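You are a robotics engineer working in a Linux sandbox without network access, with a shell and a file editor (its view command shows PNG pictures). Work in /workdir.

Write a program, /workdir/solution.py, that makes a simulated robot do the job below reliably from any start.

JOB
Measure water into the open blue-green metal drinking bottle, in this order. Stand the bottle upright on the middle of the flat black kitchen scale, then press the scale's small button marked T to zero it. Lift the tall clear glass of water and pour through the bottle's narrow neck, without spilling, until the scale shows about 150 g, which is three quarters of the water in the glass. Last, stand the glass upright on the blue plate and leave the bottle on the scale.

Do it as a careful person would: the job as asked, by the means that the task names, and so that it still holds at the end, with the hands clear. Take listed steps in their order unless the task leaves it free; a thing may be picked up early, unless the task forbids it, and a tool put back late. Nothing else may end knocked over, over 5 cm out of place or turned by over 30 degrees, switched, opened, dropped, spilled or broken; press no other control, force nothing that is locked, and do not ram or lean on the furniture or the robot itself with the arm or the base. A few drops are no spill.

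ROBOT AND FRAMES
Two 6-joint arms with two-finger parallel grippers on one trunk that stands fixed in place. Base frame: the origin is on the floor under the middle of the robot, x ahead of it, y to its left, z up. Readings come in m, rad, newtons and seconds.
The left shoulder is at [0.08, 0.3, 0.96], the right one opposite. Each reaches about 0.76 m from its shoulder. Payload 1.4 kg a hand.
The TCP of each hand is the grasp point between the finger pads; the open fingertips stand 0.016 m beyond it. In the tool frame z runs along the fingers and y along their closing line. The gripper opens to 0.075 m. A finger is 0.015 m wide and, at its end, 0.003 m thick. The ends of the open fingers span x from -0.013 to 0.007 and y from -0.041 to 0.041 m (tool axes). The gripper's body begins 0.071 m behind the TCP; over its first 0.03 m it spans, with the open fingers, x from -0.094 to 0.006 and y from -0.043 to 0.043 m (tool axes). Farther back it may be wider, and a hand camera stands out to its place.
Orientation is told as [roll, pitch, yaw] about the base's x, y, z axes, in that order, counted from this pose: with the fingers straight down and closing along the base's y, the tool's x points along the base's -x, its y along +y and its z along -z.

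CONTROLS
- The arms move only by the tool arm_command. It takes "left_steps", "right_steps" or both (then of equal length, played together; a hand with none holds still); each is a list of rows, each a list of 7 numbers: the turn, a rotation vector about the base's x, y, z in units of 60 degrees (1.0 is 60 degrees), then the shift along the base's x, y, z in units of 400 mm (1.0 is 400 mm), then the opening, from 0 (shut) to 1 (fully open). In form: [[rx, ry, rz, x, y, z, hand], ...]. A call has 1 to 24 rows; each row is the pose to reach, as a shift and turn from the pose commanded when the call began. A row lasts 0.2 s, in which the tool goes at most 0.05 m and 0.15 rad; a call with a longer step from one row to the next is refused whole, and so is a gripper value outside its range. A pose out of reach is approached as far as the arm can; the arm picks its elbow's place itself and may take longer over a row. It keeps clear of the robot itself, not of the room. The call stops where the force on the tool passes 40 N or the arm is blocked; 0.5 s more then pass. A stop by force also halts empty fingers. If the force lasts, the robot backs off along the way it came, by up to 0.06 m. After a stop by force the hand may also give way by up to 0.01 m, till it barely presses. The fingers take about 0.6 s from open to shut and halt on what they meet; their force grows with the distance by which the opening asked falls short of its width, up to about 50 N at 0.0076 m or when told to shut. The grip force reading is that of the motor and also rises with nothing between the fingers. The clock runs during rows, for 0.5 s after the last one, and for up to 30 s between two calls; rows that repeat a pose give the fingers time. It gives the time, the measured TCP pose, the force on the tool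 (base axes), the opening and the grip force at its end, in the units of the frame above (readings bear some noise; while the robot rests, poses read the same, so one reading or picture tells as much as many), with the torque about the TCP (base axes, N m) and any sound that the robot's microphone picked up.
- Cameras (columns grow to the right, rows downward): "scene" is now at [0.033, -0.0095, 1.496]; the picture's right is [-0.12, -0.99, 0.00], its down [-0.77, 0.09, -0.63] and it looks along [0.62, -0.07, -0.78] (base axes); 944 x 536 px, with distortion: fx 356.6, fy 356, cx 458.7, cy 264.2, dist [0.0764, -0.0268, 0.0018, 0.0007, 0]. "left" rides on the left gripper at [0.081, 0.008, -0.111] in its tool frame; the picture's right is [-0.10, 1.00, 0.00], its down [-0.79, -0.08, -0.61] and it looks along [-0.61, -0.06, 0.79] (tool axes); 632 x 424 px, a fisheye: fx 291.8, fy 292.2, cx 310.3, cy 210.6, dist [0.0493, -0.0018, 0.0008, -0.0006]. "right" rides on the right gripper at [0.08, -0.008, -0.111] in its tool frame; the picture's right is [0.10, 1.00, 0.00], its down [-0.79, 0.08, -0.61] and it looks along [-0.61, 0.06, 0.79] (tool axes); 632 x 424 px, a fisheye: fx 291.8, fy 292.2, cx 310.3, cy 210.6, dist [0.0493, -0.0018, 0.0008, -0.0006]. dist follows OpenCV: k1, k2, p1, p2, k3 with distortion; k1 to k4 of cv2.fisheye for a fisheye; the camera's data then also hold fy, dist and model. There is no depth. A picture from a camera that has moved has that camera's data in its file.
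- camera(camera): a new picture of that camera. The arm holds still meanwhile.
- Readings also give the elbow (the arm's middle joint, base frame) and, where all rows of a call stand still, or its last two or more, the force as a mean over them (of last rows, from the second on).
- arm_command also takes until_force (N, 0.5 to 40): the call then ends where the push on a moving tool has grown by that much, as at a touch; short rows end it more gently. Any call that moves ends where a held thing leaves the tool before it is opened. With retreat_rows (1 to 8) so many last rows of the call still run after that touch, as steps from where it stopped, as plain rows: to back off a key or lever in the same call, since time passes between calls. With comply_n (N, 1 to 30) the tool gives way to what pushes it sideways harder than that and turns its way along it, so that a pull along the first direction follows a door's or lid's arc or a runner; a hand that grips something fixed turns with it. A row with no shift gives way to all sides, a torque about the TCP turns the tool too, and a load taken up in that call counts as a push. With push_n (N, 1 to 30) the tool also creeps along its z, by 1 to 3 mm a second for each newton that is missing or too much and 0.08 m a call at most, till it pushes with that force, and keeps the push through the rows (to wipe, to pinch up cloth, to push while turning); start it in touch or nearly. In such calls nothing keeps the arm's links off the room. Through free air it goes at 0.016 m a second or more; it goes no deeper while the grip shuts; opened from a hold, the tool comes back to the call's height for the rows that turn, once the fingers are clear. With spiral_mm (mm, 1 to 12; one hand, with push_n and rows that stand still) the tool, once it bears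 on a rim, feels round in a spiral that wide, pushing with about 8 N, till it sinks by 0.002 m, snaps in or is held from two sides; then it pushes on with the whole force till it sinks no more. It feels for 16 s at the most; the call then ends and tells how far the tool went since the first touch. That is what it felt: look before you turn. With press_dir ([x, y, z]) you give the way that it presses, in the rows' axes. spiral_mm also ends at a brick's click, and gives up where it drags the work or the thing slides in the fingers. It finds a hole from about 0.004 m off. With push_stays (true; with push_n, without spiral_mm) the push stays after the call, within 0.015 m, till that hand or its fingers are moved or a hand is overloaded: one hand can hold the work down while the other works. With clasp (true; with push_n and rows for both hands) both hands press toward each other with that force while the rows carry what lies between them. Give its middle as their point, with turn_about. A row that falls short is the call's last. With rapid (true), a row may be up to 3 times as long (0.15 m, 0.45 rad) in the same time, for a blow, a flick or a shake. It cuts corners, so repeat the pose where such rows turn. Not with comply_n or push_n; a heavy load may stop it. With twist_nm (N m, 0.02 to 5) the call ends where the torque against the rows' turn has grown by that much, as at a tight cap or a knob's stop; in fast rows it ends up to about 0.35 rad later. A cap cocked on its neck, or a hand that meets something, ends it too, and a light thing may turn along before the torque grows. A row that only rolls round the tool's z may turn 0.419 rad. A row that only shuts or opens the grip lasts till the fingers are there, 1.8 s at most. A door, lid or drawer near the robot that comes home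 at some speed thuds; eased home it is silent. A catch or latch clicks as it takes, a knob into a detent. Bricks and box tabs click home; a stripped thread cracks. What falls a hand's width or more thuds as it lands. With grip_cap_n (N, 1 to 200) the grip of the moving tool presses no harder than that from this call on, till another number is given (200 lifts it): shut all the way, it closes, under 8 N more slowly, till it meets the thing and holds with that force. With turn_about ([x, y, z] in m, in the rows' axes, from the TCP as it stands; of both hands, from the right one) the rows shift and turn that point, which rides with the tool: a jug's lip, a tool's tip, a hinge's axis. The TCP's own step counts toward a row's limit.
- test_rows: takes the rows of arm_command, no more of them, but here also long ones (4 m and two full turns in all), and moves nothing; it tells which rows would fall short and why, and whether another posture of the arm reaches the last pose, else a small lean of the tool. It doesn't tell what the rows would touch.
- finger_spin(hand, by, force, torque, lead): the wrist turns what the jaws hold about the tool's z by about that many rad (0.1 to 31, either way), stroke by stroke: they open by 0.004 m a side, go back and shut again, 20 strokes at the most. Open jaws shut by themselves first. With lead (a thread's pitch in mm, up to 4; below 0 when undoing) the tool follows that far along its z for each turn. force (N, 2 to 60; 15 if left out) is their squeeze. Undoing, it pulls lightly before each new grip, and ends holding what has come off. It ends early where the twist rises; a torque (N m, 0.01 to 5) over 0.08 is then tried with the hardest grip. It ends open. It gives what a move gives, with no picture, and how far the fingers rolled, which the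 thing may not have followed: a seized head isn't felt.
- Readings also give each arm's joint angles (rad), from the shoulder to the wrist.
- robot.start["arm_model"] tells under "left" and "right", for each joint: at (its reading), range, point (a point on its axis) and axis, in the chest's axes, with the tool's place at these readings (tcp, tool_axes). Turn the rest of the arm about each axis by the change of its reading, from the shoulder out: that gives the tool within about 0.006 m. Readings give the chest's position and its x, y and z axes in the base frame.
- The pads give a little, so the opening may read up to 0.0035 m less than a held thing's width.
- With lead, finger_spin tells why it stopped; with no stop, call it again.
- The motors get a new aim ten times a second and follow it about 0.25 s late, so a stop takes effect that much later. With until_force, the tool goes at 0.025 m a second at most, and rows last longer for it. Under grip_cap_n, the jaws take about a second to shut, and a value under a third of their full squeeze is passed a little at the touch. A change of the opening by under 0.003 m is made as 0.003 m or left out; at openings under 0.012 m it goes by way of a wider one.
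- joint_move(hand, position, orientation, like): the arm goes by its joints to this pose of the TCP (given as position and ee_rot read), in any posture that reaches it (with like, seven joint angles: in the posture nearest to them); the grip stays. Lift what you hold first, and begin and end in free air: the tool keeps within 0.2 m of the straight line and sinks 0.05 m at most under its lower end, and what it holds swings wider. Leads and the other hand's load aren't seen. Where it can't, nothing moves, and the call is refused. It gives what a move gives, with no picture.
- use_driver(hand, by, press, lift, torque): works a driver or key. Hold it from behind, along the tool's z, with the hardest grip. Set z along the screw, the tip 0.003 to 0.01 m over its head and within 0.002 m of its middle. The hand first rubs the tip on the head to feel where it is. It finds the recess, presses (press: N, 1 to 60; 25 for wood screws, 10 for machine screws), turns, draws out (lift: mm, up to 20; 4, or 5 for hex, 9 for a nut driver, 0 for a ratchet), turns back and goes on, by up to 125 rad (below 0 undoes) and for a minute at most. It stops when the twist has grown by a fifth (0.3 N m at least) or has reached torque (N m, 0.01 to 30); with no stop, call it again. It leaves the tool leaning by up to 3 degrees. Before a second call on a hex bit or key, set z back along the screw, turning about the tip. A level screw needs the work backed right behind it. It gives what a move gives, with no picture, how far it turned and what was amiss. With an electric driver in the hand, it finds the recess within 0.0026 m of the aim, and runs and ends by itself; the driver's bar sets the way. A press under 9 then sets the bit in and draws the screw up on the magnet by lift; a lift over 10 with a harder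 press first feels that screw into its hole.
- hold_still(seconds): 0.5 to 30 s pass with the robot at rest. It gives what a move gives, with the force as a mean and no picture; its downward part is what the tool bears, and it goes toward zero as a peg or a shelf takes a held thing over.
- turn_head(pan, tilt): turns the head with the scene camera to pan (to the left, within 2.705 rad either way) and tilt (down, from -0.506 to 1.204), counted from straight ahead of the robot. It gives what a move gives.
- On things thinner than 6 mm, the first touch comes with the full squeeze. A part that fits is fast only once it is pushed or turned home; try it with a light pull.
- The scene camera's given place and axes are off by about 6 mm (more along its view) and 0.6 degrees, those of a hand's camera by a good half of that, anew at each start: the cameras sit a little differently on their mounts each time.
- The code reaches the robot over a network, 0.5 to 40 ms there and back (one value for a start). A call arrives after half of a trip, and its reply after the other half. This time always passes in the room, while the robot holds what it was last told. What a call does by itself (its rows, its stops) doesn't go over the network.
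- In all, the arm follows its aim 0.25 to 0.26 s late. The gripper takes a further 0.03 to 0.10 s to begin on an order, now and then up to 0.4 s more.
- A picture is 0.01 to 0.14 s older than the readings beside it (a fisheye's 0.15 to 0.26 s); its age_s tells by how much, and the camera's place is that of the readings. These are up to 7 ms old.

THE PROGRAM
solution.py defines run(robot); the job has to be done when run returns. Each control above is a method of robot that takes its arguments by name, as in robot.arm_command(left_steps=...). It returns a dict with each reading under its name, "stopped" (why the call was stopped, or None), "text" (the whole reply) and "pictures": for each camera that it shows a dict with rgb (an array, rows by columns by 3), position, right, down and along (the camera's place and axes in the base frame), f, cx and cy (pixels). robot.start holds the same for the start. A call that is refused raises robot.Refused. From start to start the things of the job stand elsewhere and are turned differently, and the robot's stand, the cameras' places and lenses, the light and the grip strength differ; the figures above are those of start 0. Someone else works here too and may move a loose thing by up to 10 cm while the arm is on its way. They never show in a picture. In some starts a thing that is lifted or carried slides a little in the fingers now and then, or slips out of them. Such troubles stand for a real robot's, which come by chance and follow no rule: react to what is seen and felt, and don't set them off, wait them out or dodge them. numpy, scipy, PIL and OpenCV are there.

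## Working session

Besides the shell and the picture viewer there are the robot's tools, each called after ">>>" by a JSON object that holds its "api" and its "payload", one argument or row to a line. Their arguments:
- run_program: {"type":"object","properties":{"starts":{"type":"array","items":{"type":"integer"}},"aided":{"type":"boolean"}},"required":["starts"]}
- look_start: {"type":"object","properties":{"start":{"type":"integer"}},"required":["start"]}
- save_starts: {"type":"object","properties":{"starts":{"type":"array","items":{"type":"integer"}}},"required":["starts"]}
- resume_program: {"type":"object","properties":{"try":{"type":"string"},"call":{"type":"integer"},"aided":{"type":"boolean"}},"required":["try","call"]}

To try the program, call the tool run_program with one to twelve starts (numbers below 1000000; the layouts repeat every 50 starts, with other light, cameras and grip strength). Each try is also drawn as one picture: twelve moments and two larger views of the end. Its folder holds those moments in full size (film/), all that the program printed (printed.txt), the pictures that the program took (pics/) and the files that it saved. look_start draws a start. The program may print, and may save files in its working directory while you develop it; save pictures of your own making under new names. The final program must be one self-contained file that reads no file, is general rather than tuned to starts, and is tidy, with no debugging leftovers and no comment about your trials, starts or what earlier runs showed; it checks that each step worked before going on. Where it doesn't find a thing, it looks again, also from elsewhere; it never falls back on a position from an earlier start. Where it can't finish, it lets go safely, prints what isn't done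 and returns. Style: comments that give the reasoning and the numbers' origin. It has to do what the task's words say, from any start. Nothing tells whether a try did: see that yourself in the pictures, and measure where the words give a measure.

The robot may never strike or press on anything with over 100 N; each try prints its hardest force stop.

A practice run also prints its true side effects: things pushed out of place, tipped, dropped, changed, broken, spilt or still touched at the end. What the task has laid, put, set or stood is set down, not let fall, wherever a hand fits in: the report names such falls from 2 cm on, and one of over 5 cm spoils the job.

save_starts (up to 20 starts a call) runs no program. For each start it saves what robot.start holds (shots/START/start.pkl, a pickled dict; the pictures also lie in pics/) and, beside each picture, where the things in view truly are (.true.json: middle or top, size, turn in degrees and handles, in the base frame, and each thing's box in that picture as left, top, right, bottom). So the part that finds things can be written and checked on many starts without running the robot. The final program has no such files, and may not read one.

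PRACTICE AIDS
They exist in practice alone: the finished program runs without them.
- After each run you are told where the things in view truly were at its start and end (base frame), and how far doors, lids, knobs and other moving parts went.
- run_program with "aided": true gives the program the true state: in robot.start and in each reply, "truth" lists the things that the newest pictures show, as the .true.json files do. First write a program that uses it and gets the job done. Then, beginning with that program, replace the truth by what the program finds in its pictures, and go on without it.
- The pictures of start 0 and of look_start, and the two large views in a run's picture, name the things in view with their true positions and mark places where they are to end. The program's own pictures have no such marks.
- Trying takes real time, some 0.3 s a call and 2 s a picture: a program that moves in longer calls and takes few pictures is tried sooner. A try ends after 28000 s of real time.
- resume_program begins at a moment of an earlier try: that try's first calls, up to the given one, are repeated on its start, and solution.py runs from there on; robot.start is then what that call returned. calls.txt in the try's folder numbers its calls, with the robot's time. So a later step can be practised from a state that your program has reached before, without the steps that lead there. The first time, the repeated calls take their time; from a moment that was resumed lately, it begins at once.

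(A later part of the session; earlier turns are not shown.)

>>> {"api": "run_program", "payload": {
  "starts": [1002,1055,1108,1161,1214,1267,1319,1373,1428,1481,1534,1589]
}}

```text
start 1002: the program ran to its end; ended at 251 s after 296 calls; force stops 0; side effects: none; picture: runs/032_start1002/film.png
truly, at the start (base frame, m): drinking bottle middle [0.514, 0.194, 1.007], turned 92.0 degrees; kitchen scale pan top [0.598, -0.05, 0.928], turned -90.0 degrees; kitchen scale tare button middle [0.494, -0.105, 0.929], slid to -0.0 (shut 0.0, open 0.002); tall glass middle [0.435, -0.269, 0.985], turned 23.0 degrees; side plate middle [0.705, -0.24, 0.92], turned -90.0 degrees; dishwasher power button middle [0.377, 0.188, 0.771], slid to -0.0 (shut 0.0, open 0.002); dishwasher program dial middle [0.368, 0.128, 0.777], turned to 0.0 degrees (shut 0.0, open 240.0); dishwasher start button middle [0.377, -0.152, 0.771], slid to -0.0 (shut 0.0, open 0.002); steel scourer middle [0.58, -0.4, 0.926]; top drawer middle [0.586, -0.61, 0.778], slid to 0.0 (shut 0.0, open 0.475); mug middle [0.5, -0.718, 0.957], turned -90.0 degrees; kitchen scale middle [0.58, -0.05, 0.919], turned -90.0 degrees; dish brush middle [0.67, -0.52, 0.93], turned -90.0 degrees; teaspoon middle [0.7, -0.37, 0.917], turned -5.0 degrees; side plate middle [0.735, 0.21, 0.92], turned -90.0 degrees; second drawer middle [0.586, -0.61, 0.634], slid to 0.0 (shut 0.0, open 0.475)
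truly, at the end (base frame, m): drinking bottle middle [0.604, -0.051, 1.025], turned 72.0 degrees; kitchen scale pan top [0.598, -0.05, 0.928], turned -90.0 degrees; kitchen scale tare button middle [0.494, -0.105, 0.929], slid to -0.0 (shut 0.0, open 0.002); tall glass middle [0.704, -0.243, 0.991], turned 25.0 degrees; side plate middle [0.705, -0.24, 0.92], turned -90.0 degrees; steel scourer middle [0.58, -0.4, 0.926]; dishwasher power button middle [0.377, 0.188, 0.771], slid to -0.0 (shut 0.0, open 0.002); dishwasher program dial middle [0.368, 0.128, 0.777], turned to 0.0 degrees (shut 0.0, open 240.0); dishwasher start button middle [0.377, -0.152, 0.771], slid to -0.0 (shut 0.0, open 0.002); mug middle [0.5, -0.718, 0.957], turned -90.0 degrees
truly, parts that move: kitchen scale tare button slides from 0 (shut) to 2 (open) mm: -0 at the start, -0 to 0.8 on the way, -0 at the end; dishwasher power button slides from 0 (shut) to 2 (open) mm: -0 at the start, -0 to -0 on the way, -0 at the end; dishwasher program dial turns from 0 (shut) to 240 (open) degrees: 0 at the start, 0 to 0 on the way, 0 at the end; dishwasher start button slides from 0 (shut) to 2 (open) mm: -0 at the start, -0 to -0 on the way, -0 at the end; top drawer slides from 0 (shut) to 475 (open) mm: 0 at the start, 0 to 0 on the way, 0 at the end; second drawer slides from 0 (shut) to 475 (open) mm: 0 at the start, 0 to 0 on the way, 0 at the end; wall cupboard light button slides from 0 (shut) to 2 (open) mm: -0 at the start, -0 to -0 on the way, -0 at the end
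Done. The scale showed 151 g.

start 1055: the program ran to its end; ended at 248 s after 285 calls; force stops 0; side effects: none; picture: runs/032_start1055/film.png
truly, at the start (base frame, m): drinking bottle middle [0.55, 0.27, 1.007], turned -133.0 degrees; kitchen scale pan top [0.598, 0.05, 0.928], turned -90.0 degrees; kitchen scale tare button middle [0.494, -0.005, 0.929], slid to -0.0 (shut 0.0, open 0.002); tall glass middle [0.462, -0.167, 0.985], turned -160.0 degrees; side plate middle [0.705, -0.14, 0.92], turned -90.0 degrees; dishwasher program dial middle [0.368, 0.228, 0.777], turned to 0.0 degrees (shut 0.0, open 240.0); dishwasher power button middle [0.377, 0.288, 0.771], slid to -0.0 (shut 0.0, open 0.002); dishwasher start button middle [0.377, -0.052, 0.771], slid to -0.0 (shut 0.0, open 0.002); steel scourer middle [0.58, -0.3, 0.926]; kitchen scale middle [0.58, 0.05, 0.919], turned -90.0 degrees; top drawer middle [0.586, -0.51, 0.778], slid to 0.0 (shut 0.0, open 0.475); mug middle [0.5, -0.618, 0.957], turned -90.0 degrees; dish brush middle [0.67, -0.42, 0.93], turned -90.0 degrees; teaspoon middle [0.7, -0.27, 0.917], turned -5.0 degrees; dishwasher door middle [0.414, 0.188, 0.467], turned to -0.0 degrees (shut 0.0, open 88.0); side plate middle [0.735, 0.31, 0.92], turned -90.0 degrees
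truly, at the end (base frame, m): drinking bottle middle [0.599, 0.051, 1.025], turned -154.0 degrees; kitchen scale pan top [0.598, 0.05, 0.928], turned -90.0 degrees; kitchen scale tare button middle [0.494, -0.005, 0.929], slid to -0.0 (shut 0.0, open 0.002); tall glass middle [0.71, -0.138, 0.991], turned -164.0 degrees; side plate middle [0.705, -0.14, 0.92], turned -90.0 degrees; dishwasher power button middle [0.377, 0.288, 0.771], slid to -0.0 (shut 0.0, open 0.002); mug middle [0.5, -0.618, 0.957], turned -90.0 degrees; dishwasher program dial middle [0.368, 0.228, 0.777], turned to 0.0 degrees (shut 0.0, open 240.0); steel scourer middle [0.58, -0.3, 0.926]; tumbler middle [0.46, -0.72, 0.956], turned -90.0 degrees
truly, parts that move: kitchen scale tare button slides from 0 (shut) to 2 (open) mm: -0 at the start, -0 to 1.4 on the way, -0 at the end; dishwasher program dial turns from 0 (shut) to 240 (open) degrees: 0 at the start, 0 to 0 on the way, 0 at the end; dishwasher power button slides from 0 (shut) to 2 (open) mm: -0 at the start, -0 to -0 on the way, -0 at the end; dishwasher start button slides from 0 (shut) to 2 (open) mm: -0 at the start, -0 to -0 on the way, -0 at the end; top drawer slides from 0 (shut) to 475 (open) mm: 0 at the start, 0 to 0 on the way, 0 at the end; dishwasher door turns from 0 (shut) to 88 (open) degrees: -0 at the start, -0 to -0 on the way, -0 at the end; wall cupboard light button slides from 0 (shut) to 2 (open) mm: -0 at the start, -0 to -0 on the way, -0 at the end
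Done. The scale showed 150 g.

start 1108: the program ran to its end; ended at 250 s after 299 calls; force stops 0; side effects: none; picture: runs/032_start1108/film.png
truly, at the start (base frame, m): drinking bottle middle [0.506, 0.231, 1.007], turned 157.0 degrees; kitchen scale pan top [0.548, 0.0, 0.928], turned -90.0 degrees; kitchen scale tare button middle [0.444, -0.055, 0.929], slid to -0.0 (shut 0.0, open 0.002); tall glass middle [0.42, -0.259, 0.985], turned 112.0 degrees; side plate middle [0.655, -0.19, 0.92], turned -90.0 degrees; dishwasher power button middle [0.327, 0.238, 0.771], slid to -0.0 (shut 0.0, open 0.002); dishwasher program dial middle [0.318, 0.178, 0.777], turned to 0.0 degrees (shut 0.0, open 240.0); mug middle [0.45, -0.668, 0.957], turned -90.0 degrees; steel scourer middle [0.53, -0.35, 0.926]; tumbler middle [0.41, -0.77, 0.956], turned -90.0 degrees; kitchen scale middle [0.53, 0.0, 0.919], turned -90.0 degrees; dish brush middle [0.62, -0.47, 0.93], turned -90.0 degrees; side plate middle [0.685, 0.26, 0.92], turned -90.0 degrees; top drawer middle [0.536, -0.56, 0.778], slid to 0.0 (shut 0.0, open 0.475)
truly, at the end (base frame, m): drinking bottle middle [0.547, 0.003, 1.025], turned 135.0 degrees; kitchen scale pan top [0.548, 0.0, 0.928], turned -90.0 degrees; kitchen scale tare button middle [0.444, -0.055, 0.929], slid to -0.0 (shut 0.0, open 0.002); tall glass middle [0.656, -0.191, 0.991], turned 116.0 degrees; side plate middle [0.655, -0.19, 0.92], turned -90.0 degrees; steel scourer middle [0.53, -0.35, 0.926]; dishwasher power button middle [0.327, 0.238, 0.771], slid to -0.0 (shut 0.0, open 0.002); mug middle [0.45, -0.668, 0.957], turned -90.0 degrees; dishwasher program dial middle [0.318, 0.178, 0.777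], turned to 0.0 degrees (shut 0.0, open 240.0); dish brush middle [0.62, -0.47, 0.93], turned -90.0 degrees; tumbler middle [0.41, -0.77, 0.956], turned -90.0 degrees; dishwasher start button middle [0.327, -0.102, 0.771], slid to -0.0 (shut 0.0, open 0.002)
truly, parts that move: kitchen scale tare button slides from 0 (shut) to 2 (open) mm: -0 at the start, -0 to 2 on the way, -0 at the end; dishwasher power button slides from 0 (shut) to 2 (open) mm: -0 at the start, -0 to -0 on the way, -0 at the end; dishwasher program dial turns from 0 (shut) to 240 (open) degrees: 0 at the start, 0 to 0 on the way, 0 at the end; top drawer slides from 0 (shut) to 475 (open) mm: 0 at the start, 0 to 0 on the way, 0 at the end; dishwasher start button slides from 0 (shut) to 2 (open) mm: -0 at the start, -0 to -0 on the way, -0 at the end; wall cupboard light button slides from 0 (shut) to 2 (open) mm: -0 at the start, -0 to -0 on the way, -0 at the end
Done. The scale showed 146 g.

start 1161: the program ran to its end; ended at 259 s after 306 calls; force stops 0; side effects: none; picture: runs/032_start1161/film.png
truly, at the start (base frame, m): drinking bottle middle [0.444, 0.243, 1.007], turned 105.0 degrees; kitchen scale pan top [0.548, -0.05, 0.928], turned -90.0 degrees; kitchen scale tare button middle [0.444, -0.105, 0.929], slid to -0.0 (shut 0.0, open 0.002); tall glass middle [0.387, -0.282, 0.985], turned -107.0 degrees; side plate middle [0.655, -0.24, 0.92], turned -90.0 degrees; dishwasher power button middle [0.327, 0.188, 0.771], slid to -0.0 (shut 0.0, open 0.002); dishwasher program dial middle [0.318, 0.128, 0.777], turned to 0.0 degrees (shut 0.0, open 240.0); steel scourer middle [0.53, -0.4, 0.926]; mug middle [0.45, -0.718, 0.957], turned -90.0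 degrees; dish brush middle [0.62, -0.52, 0.93], turned -90.0 degrees; side plate middle [0.685, 0.21, 0.92], turned -90.0 degrees; tumbler middle [0.41, -0.82, 0.956], turned -90.0 degrees; dishwasher start button middle [0.327, -0.152, 0.771], slid to -0.0 (shut 0.0, open 0.002); top drawer middle [0.536, -0.61, 0.778], slid to 0.0 (shut 0.0, open 0.475); kitchen scale middle [0.53, -0.05, 0.919], turned -90.0 degrees
truly, at the end (base frame, m): drinking bottle middle [0.55, -0.047, 1.025], turned 80.0 degrees; kitchen scale pan top [0.548, -0.05, 0.928], turned -90.0 degrees; kitchen scale tare button middle [0.444, -0.105, 0.929], slid to -0.0 (shut 0.0, open 0.002); tall glass middle [0.659, -0.238, 0.991], turned -104.0 degrees; side plate middle [0.655, -0.24, 0.92], turned -90.0 degrees; steel scourer middle [0.53, -0.4, 0.926]; dishwasher power button middle [0.327, 0.188, 0.771], slid to -0.0 (shut 0.0, open 0.002); dishwasher program dial middle [0.318, 0.128, 0.777], turned to 0.0 degrees (shut 0.0, open 240.0); dishwasher start button middle [0.327, -0.152, 0.771], slid to -0.0 (shut 0.0, open 0.002); mug middle [0.45, -0.718, 0.957], turned -90.0 degrees; dish brush middle [0.62, -0.52, 0.93], turned -90.0 degrees
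truly, parts that move: kitchen scale tare button slides from 0 (shut) to 2 (open) mm: -0 at the start, -0 to 1.6 on the way, -0 at the end; dishwasher power button slides from 0 (shut) to 2 (open) mm: -0 at the start, -0 to -0 on the way, -0 at the end; dishwasher program dial turns from 0 (shut) to 240 (open) degrees: 0 at the start, 0 to 0 on the way, 0 at the end; dishwasher start button slides from 0 (shut) to 2 (open) mm: -0 at the start, -0 to -0 on the way, -0 at the end; top drawer slides from 0 (shut) to 475 (open) mm: 0 at the start, 0 to 0 on the way, 0 at the end; wall cupboard light button slides from 0 (shut) to 2 (open) mm: -0 at the start, -0 to -0 on the way, -0 at the end
Done. The scale showed 148 g.

start 1214: the program ran to its end; ended at 271 s after 313 calls; force stops 0; side effects: none; picture: runs/032_start1214/film.png
truly, at the start (base frame, m): drinking bottle middle [0.488, 0.272, 1.007], turned 7.0 degrees; kitchen scale pan top [0.598, 0.0, 0.928], turned -90.0 degrees; kitchen scale tare button middle [0.494, -0.055, 0.929], slid to -0.0 (shut 0.0, open 0.002); tall glass middle [0.489, -0.169, 0.985], turned 146.0 degrees; side plate middle [0.705, -0.19, 0.92], turned -90.0 degrees; dishwasher start button middle [0.377, -0.102, 0.771], slid to -0.0 (shut 0.0, open 0.002); steel scourer middle [0.58, -0.35, 0.926]; dishwasher power button middle [0.377, 0.238, 0.771], slid to -0.0 (shut 0.0, open 0.002); dishwasher program dial middle [0.368, 0.178, 0.777], turned to 0.0 degrees (shut 0.0, open 240.0); kitchen scale middle [0.58, 0.0, 0.919], turned -90.0 degrees; teaspoon middle [0.7, -0.32, 0.917], turned -5.0 degrees; top drawer middle [0.586, -0.56, 0.778], slid to 0.0 (shut 0.0, open 0.475); dish brush middle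 [0.67, -0.47, 0.93], turned -90.0 degrees
truly, at the end (base frame, m): drinking bottle middle [0.599, 0.004, 1.025], turned -18.0 degrees; kitchen scale pan top [0.598, 0.0, 0.928], turned -90.0 degrees; kitchen scale tare button middle [0.494, -0.055, 0.929], slid to -0.0 (shut 0.0, open 0.002); tall glass middle [0.709, -0.189, 0.991], turned 138.0 degrees; side plate middle [0.705, -0.19, 0.92], turned -90.0 degrees; dishwasher power button middle [0.377, 0.238, 0.771], slid to -0.0 (shut 0.0, open 0.002); steel scourer middle [0.58, -0.35, 0.926]; dishwasher program dial middle [0.368, 0.178, 0.777], turned to 0.0 degrees (shut 0.0, open 240.0); mug middle [0.5, -0.668, 0.957], turned -90.0 degrees; dishwasher start button middle [0.377, -0.102, 0.771], slid to -0.0 (shut 0.0, open 0.002)
truly, parts that move: kitchen scale tare button slides from 0 (shut) to 2 (open) mm: -0 at the start, -0 to 2 on the way, -0 at the end; dishwasher start button slides from 0 (shut) to 2 (open) mm: -0 at the start, -0 to -0 on the way, -0 at the end; dishwasher power button slides from 0 (shut) to 2 (open) mm: -0 at the start, -0 to -0 on the way, -0 at the end; dishwasher program dial turns from 0 (shut) to 240 (open) degrees: 0 at the start, 0 to 0 on the way, 0 at the end; top drawer slides from 0 (shut) to 475 (open) mm: 0 at the start, 0 to 0 on the way, 0 at the end; wall cupboard light button slides from 0 (shut) to 2 (open) mm: -0 at the start, -0 to -0 on the way, -0 at the end
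Done. The scale showed 147 g.

start 1267: the program ran to its end; ended at 255 s after 295 calls; force stops 0; side effects: none; picture: runs/032_start1267/film.png
truly, at the start (base frame, m): drinking bottle middle [0.527, 0.178, 1.007], turned 3.0 degrees; kitchen scale pan top [0.548, 0.0, 0.928], turned -90.0 degrees; kitchen scale tare button middle [0.444, -0.055, 0.929], slid to -0.0 (shut 0.0, open 0.002); tall glass middle [0.441, -0.135, 0.985], turned 0.0 degrees; side plate middle [0.655, -0.19, 0.92], turned -90.0 degrees; dishwasher power button middle [0.327, 0.238, 0.771], slid to -0.0 (shut 0.0, open 0.002); dishwasher program dial middle [0.318, 0.178, 0.777], turned to 0.0 degrees (shut 0.0, open 240.0); mug middle [0.45, -0.668, 0.957], turned -90.0 degrees; steel scourer middle [0.53, -0.35, 0.926]; tumbler middle [0.41, -0.77, 0.956], turned -90.0 degrees; kitchen scale middle [0.53, 0.0, 0.919], turned -90.0 degrees; dish brush middle [0.62, -0.47, 0.93], turned -90.0 degrees; side plate middle [0.685, 0.26, 0.92], turned -90.0 degrees; top drawer middle [0.536, -0.56, 0.778], slid to 0.0 (shut 0.0, open 0.475)
truly, at the end (base frame, m): drinking bottle middle [0.55, 0.003, 1.025], turned -14.0 degrees; kitchen scale pan top [0.548, 0.0, 0.928], turned -90.0 degrees; kitchen scale tare button middle [0.444, -0.055, 0.929], slid to -0.0 (shut 0.0, open 0.002); tall glass middle [0.653, -0.196, 0.991], turned -13.0 degrees; side plate middle [0.655, -0.19, 0.92], turned -90.0 degrees; steel scourer middle [0.53, -0.35, 0.926]; dishwasher power button middle [0.327, 0.238, 0.771], slid to -0.0 (shut 0.0, open 0.002); mug middle [0.45, -0.668, 0.957], turned -90.0 degrees; dishwasher program dial middle [0.318, 0.178, 0.777],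 turned to 0.0 degrees (shut 0.0, open 240.0); dish brush middle [0.62, -0.47, 0.93], turned -90.0 degrees; tumbler middle [0.41, -0.77, 0.956], turned -90.0 degrees; dishwasher start button middle [0.327, -0.102, 0.771], slid to -0.0 (shut 0.0, open 0.002)
truly, parts that move: kitchen scale tare button slides from 0 (shut) to 2 (open) mm: -0 at the start, -0 to 0.4 on the way, -0 at the end; dishwasher power button slides from 0 (shut) to 2 (open) mm: -0 at the start, -0 to -0 on the way, -0 at the end; dishwasher program dial turns from 0 (shut) to 240 (open) degrees: 0 at the start, 0 to 0 on the way, 0 at the end; top drawer slides from 0 (shut) to 475 (open) mm: 0 at the start, 0 to 0 on the way, 0 at the end; dishwasher start button slides from 0 (shut) to 2 (open) mm: -0 at the start, -0 to -0 on the way, -0 at the end; wall cupboard light button slides from 0 (shut) to 2 (open) mm: -0 at the start, -0 to -0 on the way, -0 at the end
Done. The scale showed 147 g.

start 1319: the program ran to its end; ended at 252 s after 296 calls; force stops 0; side effects: none; picture: runs/032_start1319/film.png
truly, at the start (base frame, m): drinking bottle middle [0.464, 0.155, 1.007], turned 57.0 degrees; kitchen scale pan top [0.548, -0.05, 0.928], turned -90.0 degrees; kitchen scale tare button middle [0.444, -0.105, 0.929], slid to -0.0 (shut 0.0, open 0.002); tall glass middle [0.507, -0.265, 0.985], turned -98.0 degrees; side plate middle [0.655, -0.24, 0.92], turned -90.0 degrees; dishwasher power button middle [0.327, 0.188, 0.771], slid to -0.0 (shut 0.0, open 0.002); dishwasher program dial middle [0.318, 0.128, 0.777], turned to 0.0 degrees (shut 0.0, open 240.0); steel scourer middle [0.53, -0.4, 0.926]; mug middle [0.45, -0.718, 0.957], turned -90.0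 degrees; tumbler middle [0.41, -0.82, 0.956], turned -90.0 degrees; dish brush middle [0.62, -0.52, 0.93], turned -90.0 degrees; side plate middle [0.685, 0.21, 0.92], turned -90.0 degrees; dishwasher start button middle [0.327, -0.152, 0.771], slid to -0.0 (shut 0.0, open 0.002); top drawer middle [0.536, -0.61, 0.778], slid to 0.0 (shut 0.0, open 0.475); kitchen scale middle [0.53, -0.05, 0.919], turned -90.0 degrees
truly, at the end (base frame, m): drinking bottle middle [0.546, -0.048, 1.025], turned 40.0 degrees; kitchen scale pan top [0.548, -0.05, 0.928], turned -90.0 degrees; kitchen scale tare button middle [0.444, -0.105, 0.929], slid to -0.0 (shut 0.0, open 0.002); tall glass middle [0.66, -0.24, 0.991], turned -97.0 degrees; side plate middle [0.655, -0.24, 0.92], turned -90.0 degrees; steel scourer middle [0.53, -0.4, 0.926]; dishwasher power button middle [0.327, 0.188, 0.771], slid to -0.0 (shut 0.0, open 0.002); dishwasher program dial middle [0.318, 0.128, 0.777], turned to 0.0 degrees (shut 0.0, open 240.0); mug middle [0.45, -0.718, 0.957], turned -90.0 degrees; dishwasher start button middle [0.327, -0.152, 0.771], slid to -0.0 (shut 0.0, open 0.002); dish brush middle [0.62, -0.52, 0.93], turned -90.0 degrees
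truly, parts that move: kitchen scale tare button slides from 0 (shut) to 2 (open) mm: -0 at the start, -0 to 1.9 on the way, -0 at the end; dishwasher power button slides from 0 (shut) to 2 (open) mm: -0 at the start, -0 to -0 on the way, -0 at the end; dishwasher program dial turns from 0 (shut) to 240 (open) degrees: 0 at the start, 0 to 0 on the way, 0 at the end; dishwasher start button slides from 0 (shut) to 2 (open) mm: -0 at the start, -0 to -0 on the way, -0 at the end; top drawer slides from 0 (shut) to 475 (open) mm: 0 at the start, 0 to 0 on the way, 0 at the end; wall cupboard light button slides from 0 (shut) to 2 (open) mm: -0 at the start, -0 to -0 on the way, -0 at the end
Done. The scale showed 146 g.

start 1373: the program ran to its end; ended at 261 s after 303 calls; force stops 0; side effects: none; picture: runs/032_start1373/film.png
truly, at the start (base frame, m): drinking bottle middle [0.454, 0.149, 1.007], turned 158.0 degrees; kitchen scale pan top [0.598, -0.05, 0.928], turned -90.0 degrees; kitchen scale tare button middle [0.494, -0.105, 0.929], slid to -0.0 (shut 0.0, open 0.002); tall glass middle [0.443, -0.296, 0.985], turned 140.0 degrees; side plate middle [0.705, -0.24, 0.92], turned -90.0 degrees; dishwasher power button middle [0.377, 0.188, 0.771], slid to -0.0 (shut 0.0, open 0.002); dishwasher start button middle [0.377, -0.152, 0.771], slid to -0.0 (shut 0.0, open 0.002); dishwasher program dial middle [0.368, 0.128, 0.777], turned to 0.0 degrees (shut 0.0, open 240.0); steel scourer middle [0.58, -0.4, 0.926]; kitchen scale middle [0.58, -0.05, 0.919], turned -90.0 degrees; side plate middle [0.735, 0.21, 0.92], turned -90.0 degrees; teaspoon middle [0.7, -0.37, 0.917], turned -5.0 degrees
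truly, at the end (base frame, m): drinking bottle middle [0.6, -0.048, 1.025], turned 147.0 degrees; kitchen scale pan top [0.598, -0.05, 0.928], turned -90.0 degrees; kitchen scale tare button middle [0.494, -0.105, 0.929], slid to -0.0 (shut 0.0, open 0.002); tall glass middle [0.707, -0.24, 0.991], turned 136.0 degrees; side plate middle [0.705, -0.24, 0.92], turned -90.0 degrees; steel scourer middle [0.58, -0.4, 0.926]; dishwasher power button middle [0.377, 0.188, 0.771], slid to -0.0 (shut 0.0, open 0.002); dishwasher program dial middle [0.368, 0.128, 0.777], turned to 0.0 degrees (shut 0.0, open 240.0); dishwasher start button middle [0.377, -0.152, 0.771], slid to -0.0 (shut 0.0, open 0.002); mug middle [0.5, -0.718, 0.957], turned -90.0 degrees
truly, parts that move: kitchen scale tare button slides from 0 (shut) to 2 (open) mm: -0 at the start, -0 to 1.6 on the way, -0 at the end; dishwasher power button slides from 0 (shut) to 2 (open) mm: -0 at the start, -0 to -0 on the way, -0 at the end; dishwasher start button slides from 0 (shut) to 2 (open) mm: -0 at the start, -0 to -0 on the way, -0 at the end; dishwasher program dial turns from 0 (shut) to 240 (open) degrees: 0 at the start, 0 to 0 on the way, 0 at the end; top drawer slides from 0 (shut) to 475 (open) mm: 0 at the start, 0 to 0 on the way, 0 at the end; wall cupboard light button slides from 0 (shut) to 2 (open) mm: -0 at the start, -0 to -0 on the way, -0 at the end
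Done. The scale showed 148 g.

start 1428: the program ran to its end; ended at 250 s after 294 calls; force stops 0; side effects: none; picture: runs/032_start1428/film.png
truly, at the start (base frame, m): drinking bottle middle [0.535, 0.268, 1.007], turned 79.0 degrees; kitchen scale pan top [0.548, 0.0, 0.928], turned -90.0 degrees; kitchen scale tare button middle [0.444, -0.055, 0.929], slid to -0.0 (shut 0.0, open 0.002); tall glass middle [0.375, -0.199, 0.985], turned 129.0 degrees; side plate middle [0.655, -0.19, 0.92], turned -90.0 degrees; dishwasher power button middle [0.327, 0.238, 0.771], slid to -0.0 (shut 0.0, open 0.002); dishwasher program dial middle [0.318, 0.178, 0.777], turned to 0.0 degrees (shut 0.0, open 240.0); mug middle [0.45, -0.668, 0.957], turned -90.0 degrees; steel scourer middle [0.53, -0.35, 0.926]; tumbler middle [0.41, -0.77, 0.956], turned -90.0 degrees; kitchen scale middle [0.53, 0.0, 0.919], turned -90.0 degrees; side plate middle [0.685, 0.26, 0.92], turned -90.0 degrees; dish brush middle [0.62, -0.47, 0.93], turned -90.0 degrees; top drawer middle [0.536, -0.56, 0.778], slid to 0.0 (shut 0.0, open 0.475)
truly, at the end (base frame, m): drinking bottle middle [0.552, 0.003, 1.025], turned 51.0 degrees; kitchen scale pan top [0.548, 0.0, 0.928], turned -90.0 degrees; kitchen scale tare button middle [0.444, -0.055, 0.929], slid to -0.0 (shut 0.0, open 0.002); tall glass middle [0.65, -0.193, 0.991], turned 123.0 degrees; side plate middle [0.655, -0.19, 0.92], turned -90.0 degrees; steel scourer middle [0.53, -0.35, 0.926]; dishwasher power button middle [0.327, 0.238, 0.771], slid to -0.0 (shut 0.0, open 0.002); mug middle [0.45, -0.668, 0.957], turned -90.0 degrees; dishwasher program dial middle [0.318, 0.178, 0.777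], turned to 0.0 degrees (shut 0.0, open 240.0); dish brush middle [0.62, -0.47, 0.93], turned -90.0 degrees; tumbler middle [0.41, -0.77, 0.956], turned -90.0 degrees; dishwasher start button middle [0.327, -0.102, 0.771], slid to -0.0 (shut 0.0, open 0.002)
truly, parts that move: kitchen scale tare button slides from 0 (shut) to 2 (open) mm: -0 at the start, -0 to 2 on the way, -0 at the end; dishwasher power button slides from 0 (shut) to 2 (open) mm: -0 at the start, -0 to -0 on the way, -0 at the end; dishwasher program dial turns from 0 (shut) to 240 (open) degrees: 0 at the start, 0 to 0 on the way, 0 at the end; top drawer slides from 0 (shut) to 475 (open) mm: 0 at the start, 0 to 0 on the way, 0 at the end; dishwasher start button slides from 0 (shut) to 2 (open) mm: -0 at the start, -0 to -0 on the way, -0 at the end; wall cupboard light button slides from 0 (shut) to 2 (open) mm: -0 at the start, -0 to -0 on the way, -0 at the end
Done. The scale showed 149 g.

start 1481: the program ran to its end; ended at 257 s after 306 calls; force stops 0; side effects: none; picture: runs/032_start1481/film.png
truly, at the start (base frame, m): drinking bottle middle [0.412, 0.226, 1.007], turned 167.0 degrees; kitchen scale pan top [0.548, 0.0, 0.928], turned -90.0 degrees; kitchen scale tare button middle [0.444, -0.055, 0.929], slid to -0.0 (shut 0.0, open 0.002); tall glass middle [0.499, -0.192, 0.985], turned -24.0 degrees; side plate middle [0.655, -0.19, 0.92], turned -90.0 degrees; dishwasher power button middle [0.327, 0.238, 0.771], slid to -0.0 (shut 0.0, open 0.002); mug middle [0.45, -0.668, 0.957], turned -90.0 degrees; dishwasher program dial middle [0.318, 0.178, 0.777], turned to 0.0 degrees (shut 0.0, open 240.0); steel scourer middle [0.53, -0.35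, 0.926]; tumbler middle [0.41, -0.77, 0.956], turned -90.0 degrees; dish brush middle [0.62, -0.47, 0.93], turned -90.0 degrees; top drawer middle [0.536, -0.56, 0.778], slid to 0.0 (shut 0.0, open 0.475); side plate middle [0.685, 0.26, 0.92], turned -90.0 degrees
truly, at the end (base frame, m): drinking bottle middle [0.547, 0.0, 1.025], turned 147.0 degrees; kitchen scale pan top [0.548, 0.0, 0.928], turned -90.0 degrees; kitchen scale tare button middle [0.444, -0.055, 0.929], slid to -0.0 (shut 0.0, open 0.002); tall glass middle [0.652, -0.191, 0.991], turned -17.0 degrees; side plate middle [0.655, -0.19, 0.92], turned -90.0 degrees; steel scourer middle [0.53, -0.35, 0.926]; dishwasher power button middle [0.327, 0.238, 0.771], slid to -0.0 (shut 0.0, open 0.002); mug middle [0.45, -0.668, 0.957], turned -90.0 degrees; dishwasher program dial middle [0.318, 0.178, 0.777], turned to 0.0 degrees (shut 0.0, open 240.0); dish brush middle [0.62, -0.47, 0.93], turned -90.0 degrees; tumbler middle [0.41, -0.77, 0.956], turned -90.0 degrees; dishwasher start button middle [0.327, -0.102, 0.771], slid to -0.0 (shut 0.0, open 0.002)
truly, parts that move: kitchen scale tare button slides from 0 (shut) to 2 (open) mm: -0 at the start, -0 to 2 on the way, -0 at the end; dishwasher power button slides from 0 (shut) to 2 (open) mm: -0 at the start, -0 to -0 on the way, -0 at the end; dishwasher program dial turns from 0 (shut) to 240 (open) degrees: 0 at the start, 0 to 0 on the way, 0 at the end; top drawer slides from 0 (shut) to 475 (open) mm: 0 at the start, 0 to 0 on the way, 0 at the end; dishwasher start button slides from 0 (shut) to 2 (open) mm: -0 at the start, -0 to -0 on the way, -0 at the end; wall cupboard light button slides from 0 (shut) to 2 (open) mm: -0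 at the start, -0 to -0 on the way, -0 at the end
Done. The scale showed 148 g.

start 1534: the program ran to its end; ended at 265 s after 306 calls; force stops 0; side effects: none; picture: runs/032_start1534/film.png
truly, at the start (base frame, m): drinking bottle middle [0.532, 0.198, 1.007], turned -45.0 degrees; kitchen scale pan top [0.598, -0.05, 0.928], turned -90.0 degrees; kitchen scale tare button middle [0.494, -0.105, 0.929], slid to -0.0 (shut 0.0, open 0.002); tall glass middle [0.463, -0.287, 0.985], turned 137.0 degrees; side plate middle [0.705, -0.24, 0.92], turned -90.0 degrees; dishwasher power button middle [0.377, 0.188, 0.771], slid to -0.0 (shut 0.0, open 0.002); dishwasher start button middle [0.377, -0.152, 0.771], slid to -0.0 (shut 0.0, open 0.002); dishwasher program dial middle [0.368, 0.128, 0.777], turned to 0.0 degrees (shut 0.0, open 240.0); steel scourer middle [0.58, -0.4, 0.926]; kitchen scale middle [0.58, -0.05, 0.919], turned -90.0 degrees; side plate middle [0.735, 0.21, 0.92], turned -90.0 degrees; teaspoon middle [0.7, -0.37, 0.917], turned -5.0 degrees
truly, at the end (base frame, m): drinking bottle middle [0.601, -0.046, 1.025], turned -65.0 degrees; kitchen scale pan top [0.598, -0.05, 0.928], turned -90.0 degrees; kitchen scale tare button middle [0.494, -0.105, 0.929], slid to -0.0 (shut 0.0, open 0.002); tall glass middle [0.709, -0.238, 0.991], turned 140.0 degrees; side plate middle [0.705, -0.24, 0.92], turned -90.0 degrees; steel scourer middle [0.58, -0.4, 0.926]; dishwasher power button middle [0.377, 0.188, 0.771], slid to -0.0 (shut 0.0, open 0.002); dishwasher program dial middle [0.368, 0.128, 0.777], turned to 0.0 degrees (shut 0.0, open 240.0); dishwasher start button middle [0.377, -0.152, 0.771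], slid to -0.0 (shut 0.0, open 0.002); mug middle [0.5, -0.718, 0.957], turned -90.0 degrees
truly, parts that move: kitchen scale tare button slides from 0 (shut) to 2 (open) mm: -0 at the start, -0 to 0.9 on the way, -0 at the end; dishwasher power button slides from 0 (shut) to 2 (open) mm: -0 at the start, -0 to -0 on the way, -0 at the end; dishwasher start button slides from 0 (shut) to 2 (open) mm: -0 at the start, -0 to -0 on the way, -0 at the end; dishwasher program dial turns from 0 (shut) to 240 (open) degrees: 0 at the start, 0 to 0 on the way, 0 at the end; top drawer slides from 0 (shut) to 475 (open) mm: 0 at the start, 0 to 0 on the way, 0 at the end; wall cupboard light button slides from 0 (shut) to 2 (open) mm: -0 at the start, -0 to -0 on the way, -0 at the end
Done. The scale showed 149 g.

start 1589: the program ran to its end; ended at 261 s after 307 calls; force stops 0; side effects: none; picture: runs/032_start1589/film.png
truly, at the start (base frame, m): drinking bottle middle [0.435, 0.123, 1.007], turned 168.0 degrees; kitchen scale pan top [0.548, -0.05, 0.928], turned -90.0 degrees; kitchen scale tare button middle [0.444, -0.105, 0.929], slid to -0.0 (shut 0.0, open 0.002); tall glass middle [0.355, -0.161, 0.985], turned 20.0 degrees; side plate middle [0.655, -0.24, 0.92], turned -90.0 degrees; dishwasher power button middle [0.327, 0.188, 0.771], slid to -0.0 (shut 0.0, open 0.002); dishwasher program dial middle [0.318, 0.128, 0.777], turned to 0.0 degrees (shut 0.0, open 240.0); steel scourer middle [0.53, -0.4, 0.926]; mug middle [0.45, -0.718, 0.957], turned -90.0 degrees; dish brush middle [0.62, -0.52, 0.93], turned -90.0 degrees; side plate middle [0.685, 0.21, 0.92], turned -90.0 degrees; tumbler middle [0.41, -0.82, 0.956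], turned -90.0 degrees; dishwasher start button middle [0.327, -0.152, 0.771], slid to -0.0 (shut 0.0, open 0.002); top drawer middle [0.536, -0.61, 0.778], slid to 0.0 (shut 0.0, open 0.475); kitchen scale middle [0.53, -0.05, 0.919], turned -90.0 degrees
truly, at the end (base frame, m): drinking bottle middle [0.548, -0.048, 1.025], turned 158.0 degrees; kitchen scale pan top [0.548, -0.05, 0.928], turned -90.0 degrees; kitchen scale tare button middle [0.444, -0.105, 0.929], slid to -0.0 (shut 0.0, open 0.002); tall glass middle [0.657, -0.24, 0.991], turned 2.0 degrees; side plate middle [0.655, -0.24, 0.92], turned -90.0 degrees; steel scourer middle [0.53, -0.4, 0.926]; dishwasher power button middle [0.327, 0.188, 0.771], slid to -0.0 (shut 0.0, open 0.002); dishwasher start button middle [0.327, -0.152, 0.771], slid to -0.0 (shut 0.0, open 0.002); mug middle [0.45, -0.718, 0.957], turned -90.0 degrees; dishwasher program dial middle [0.318, 0.128, 0.777], turned to 0.0 degrees (shut 0.0, open 240.0); dish brush middle [0.62, -0.52, 0.93], turned -90.0 degrees
truly, parts that move: kitchen scale tare button slides from 0 (shut) to 2 (open) mm: -0 at the start, -0 to 0.5 on the way, -0 at the end; dishwasher power button slides from 0 (shut) to 2 (open) mm: -0 at the start, -0 to -0 on the way, -0 at the end; dishwasher program dial turns from 0 (shut) to 240 (open) degrees: 0 at the start, 0 to 0 on the way, 0 at the end; dishwasher start button slides from 0 (shut) to 2 (open) mm: -0 at the start, -0 to -0 on the way, -0 at the end; top drawer slides from 0 (shut) to 475 (open) mm: 0 at the start, 0 to 0 on the way, 0 at the end; wall cupboard light button slides from 0 (shut) to 2 (open) mm: -0 at the start, -0 to -0 on the way, -0 at the end
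Done. The scale showed 150 g.
```

```bash
cd /workdir && ls runs/032_start1002 runs/032_start1002/film; ls runs/032_start1002/pics | tail -8; cat > dev/ends.py <<'E'
import sys,glob,cv2,numpy as np
o=[]
for d in sorted(glob.glob(f'/workdir/runs/{sys.argv[1]}_start*')):
    f=sorted(glob.glob(d+'/pics/*_left.png'))[-1]
    im=cv2.rotate(cv2.imread(f),cv2.ROTATE_90_COUNTERCLOCKWISE if len(sys.argv)<3 else cv2.ROTATE_90_CLOCKWISE)
    im=(np.clip(im/np.percentile(im,95),0,1)**.7*255).astype(np.uint8)[120:520,60:360].copy()
    cv2.putText(im,d.split('start')[-1],(4,22),0,.8,(0,0,255),2);o.append(im)
while len(o)%4:o.append(o[0]*0)
cv2.imwrite('/workdir/pics/m.png',np.vstack([np.hstack(o[i:i+4]) for i in range(0,len(o),4)]))
E
python3 dev/ends.py 032
```

```text
runs/032_start1002:
calls.txt
film
film.png
pics
printed.txt
solution.py

runs/032_start1002/film:
00_0s.png
01_18s.png
02_32s.png
03_48s.png
04_67s.png
05_86s.png
06_104s.png
07_128s.png
08_158s.png
09_196s.png
10_222s.png
11_251s.png
293_right.json
293_right.png
294_scene.json
294_scene.png
297_right.json
297_right.png
326_scene.json
326_scene.png
```

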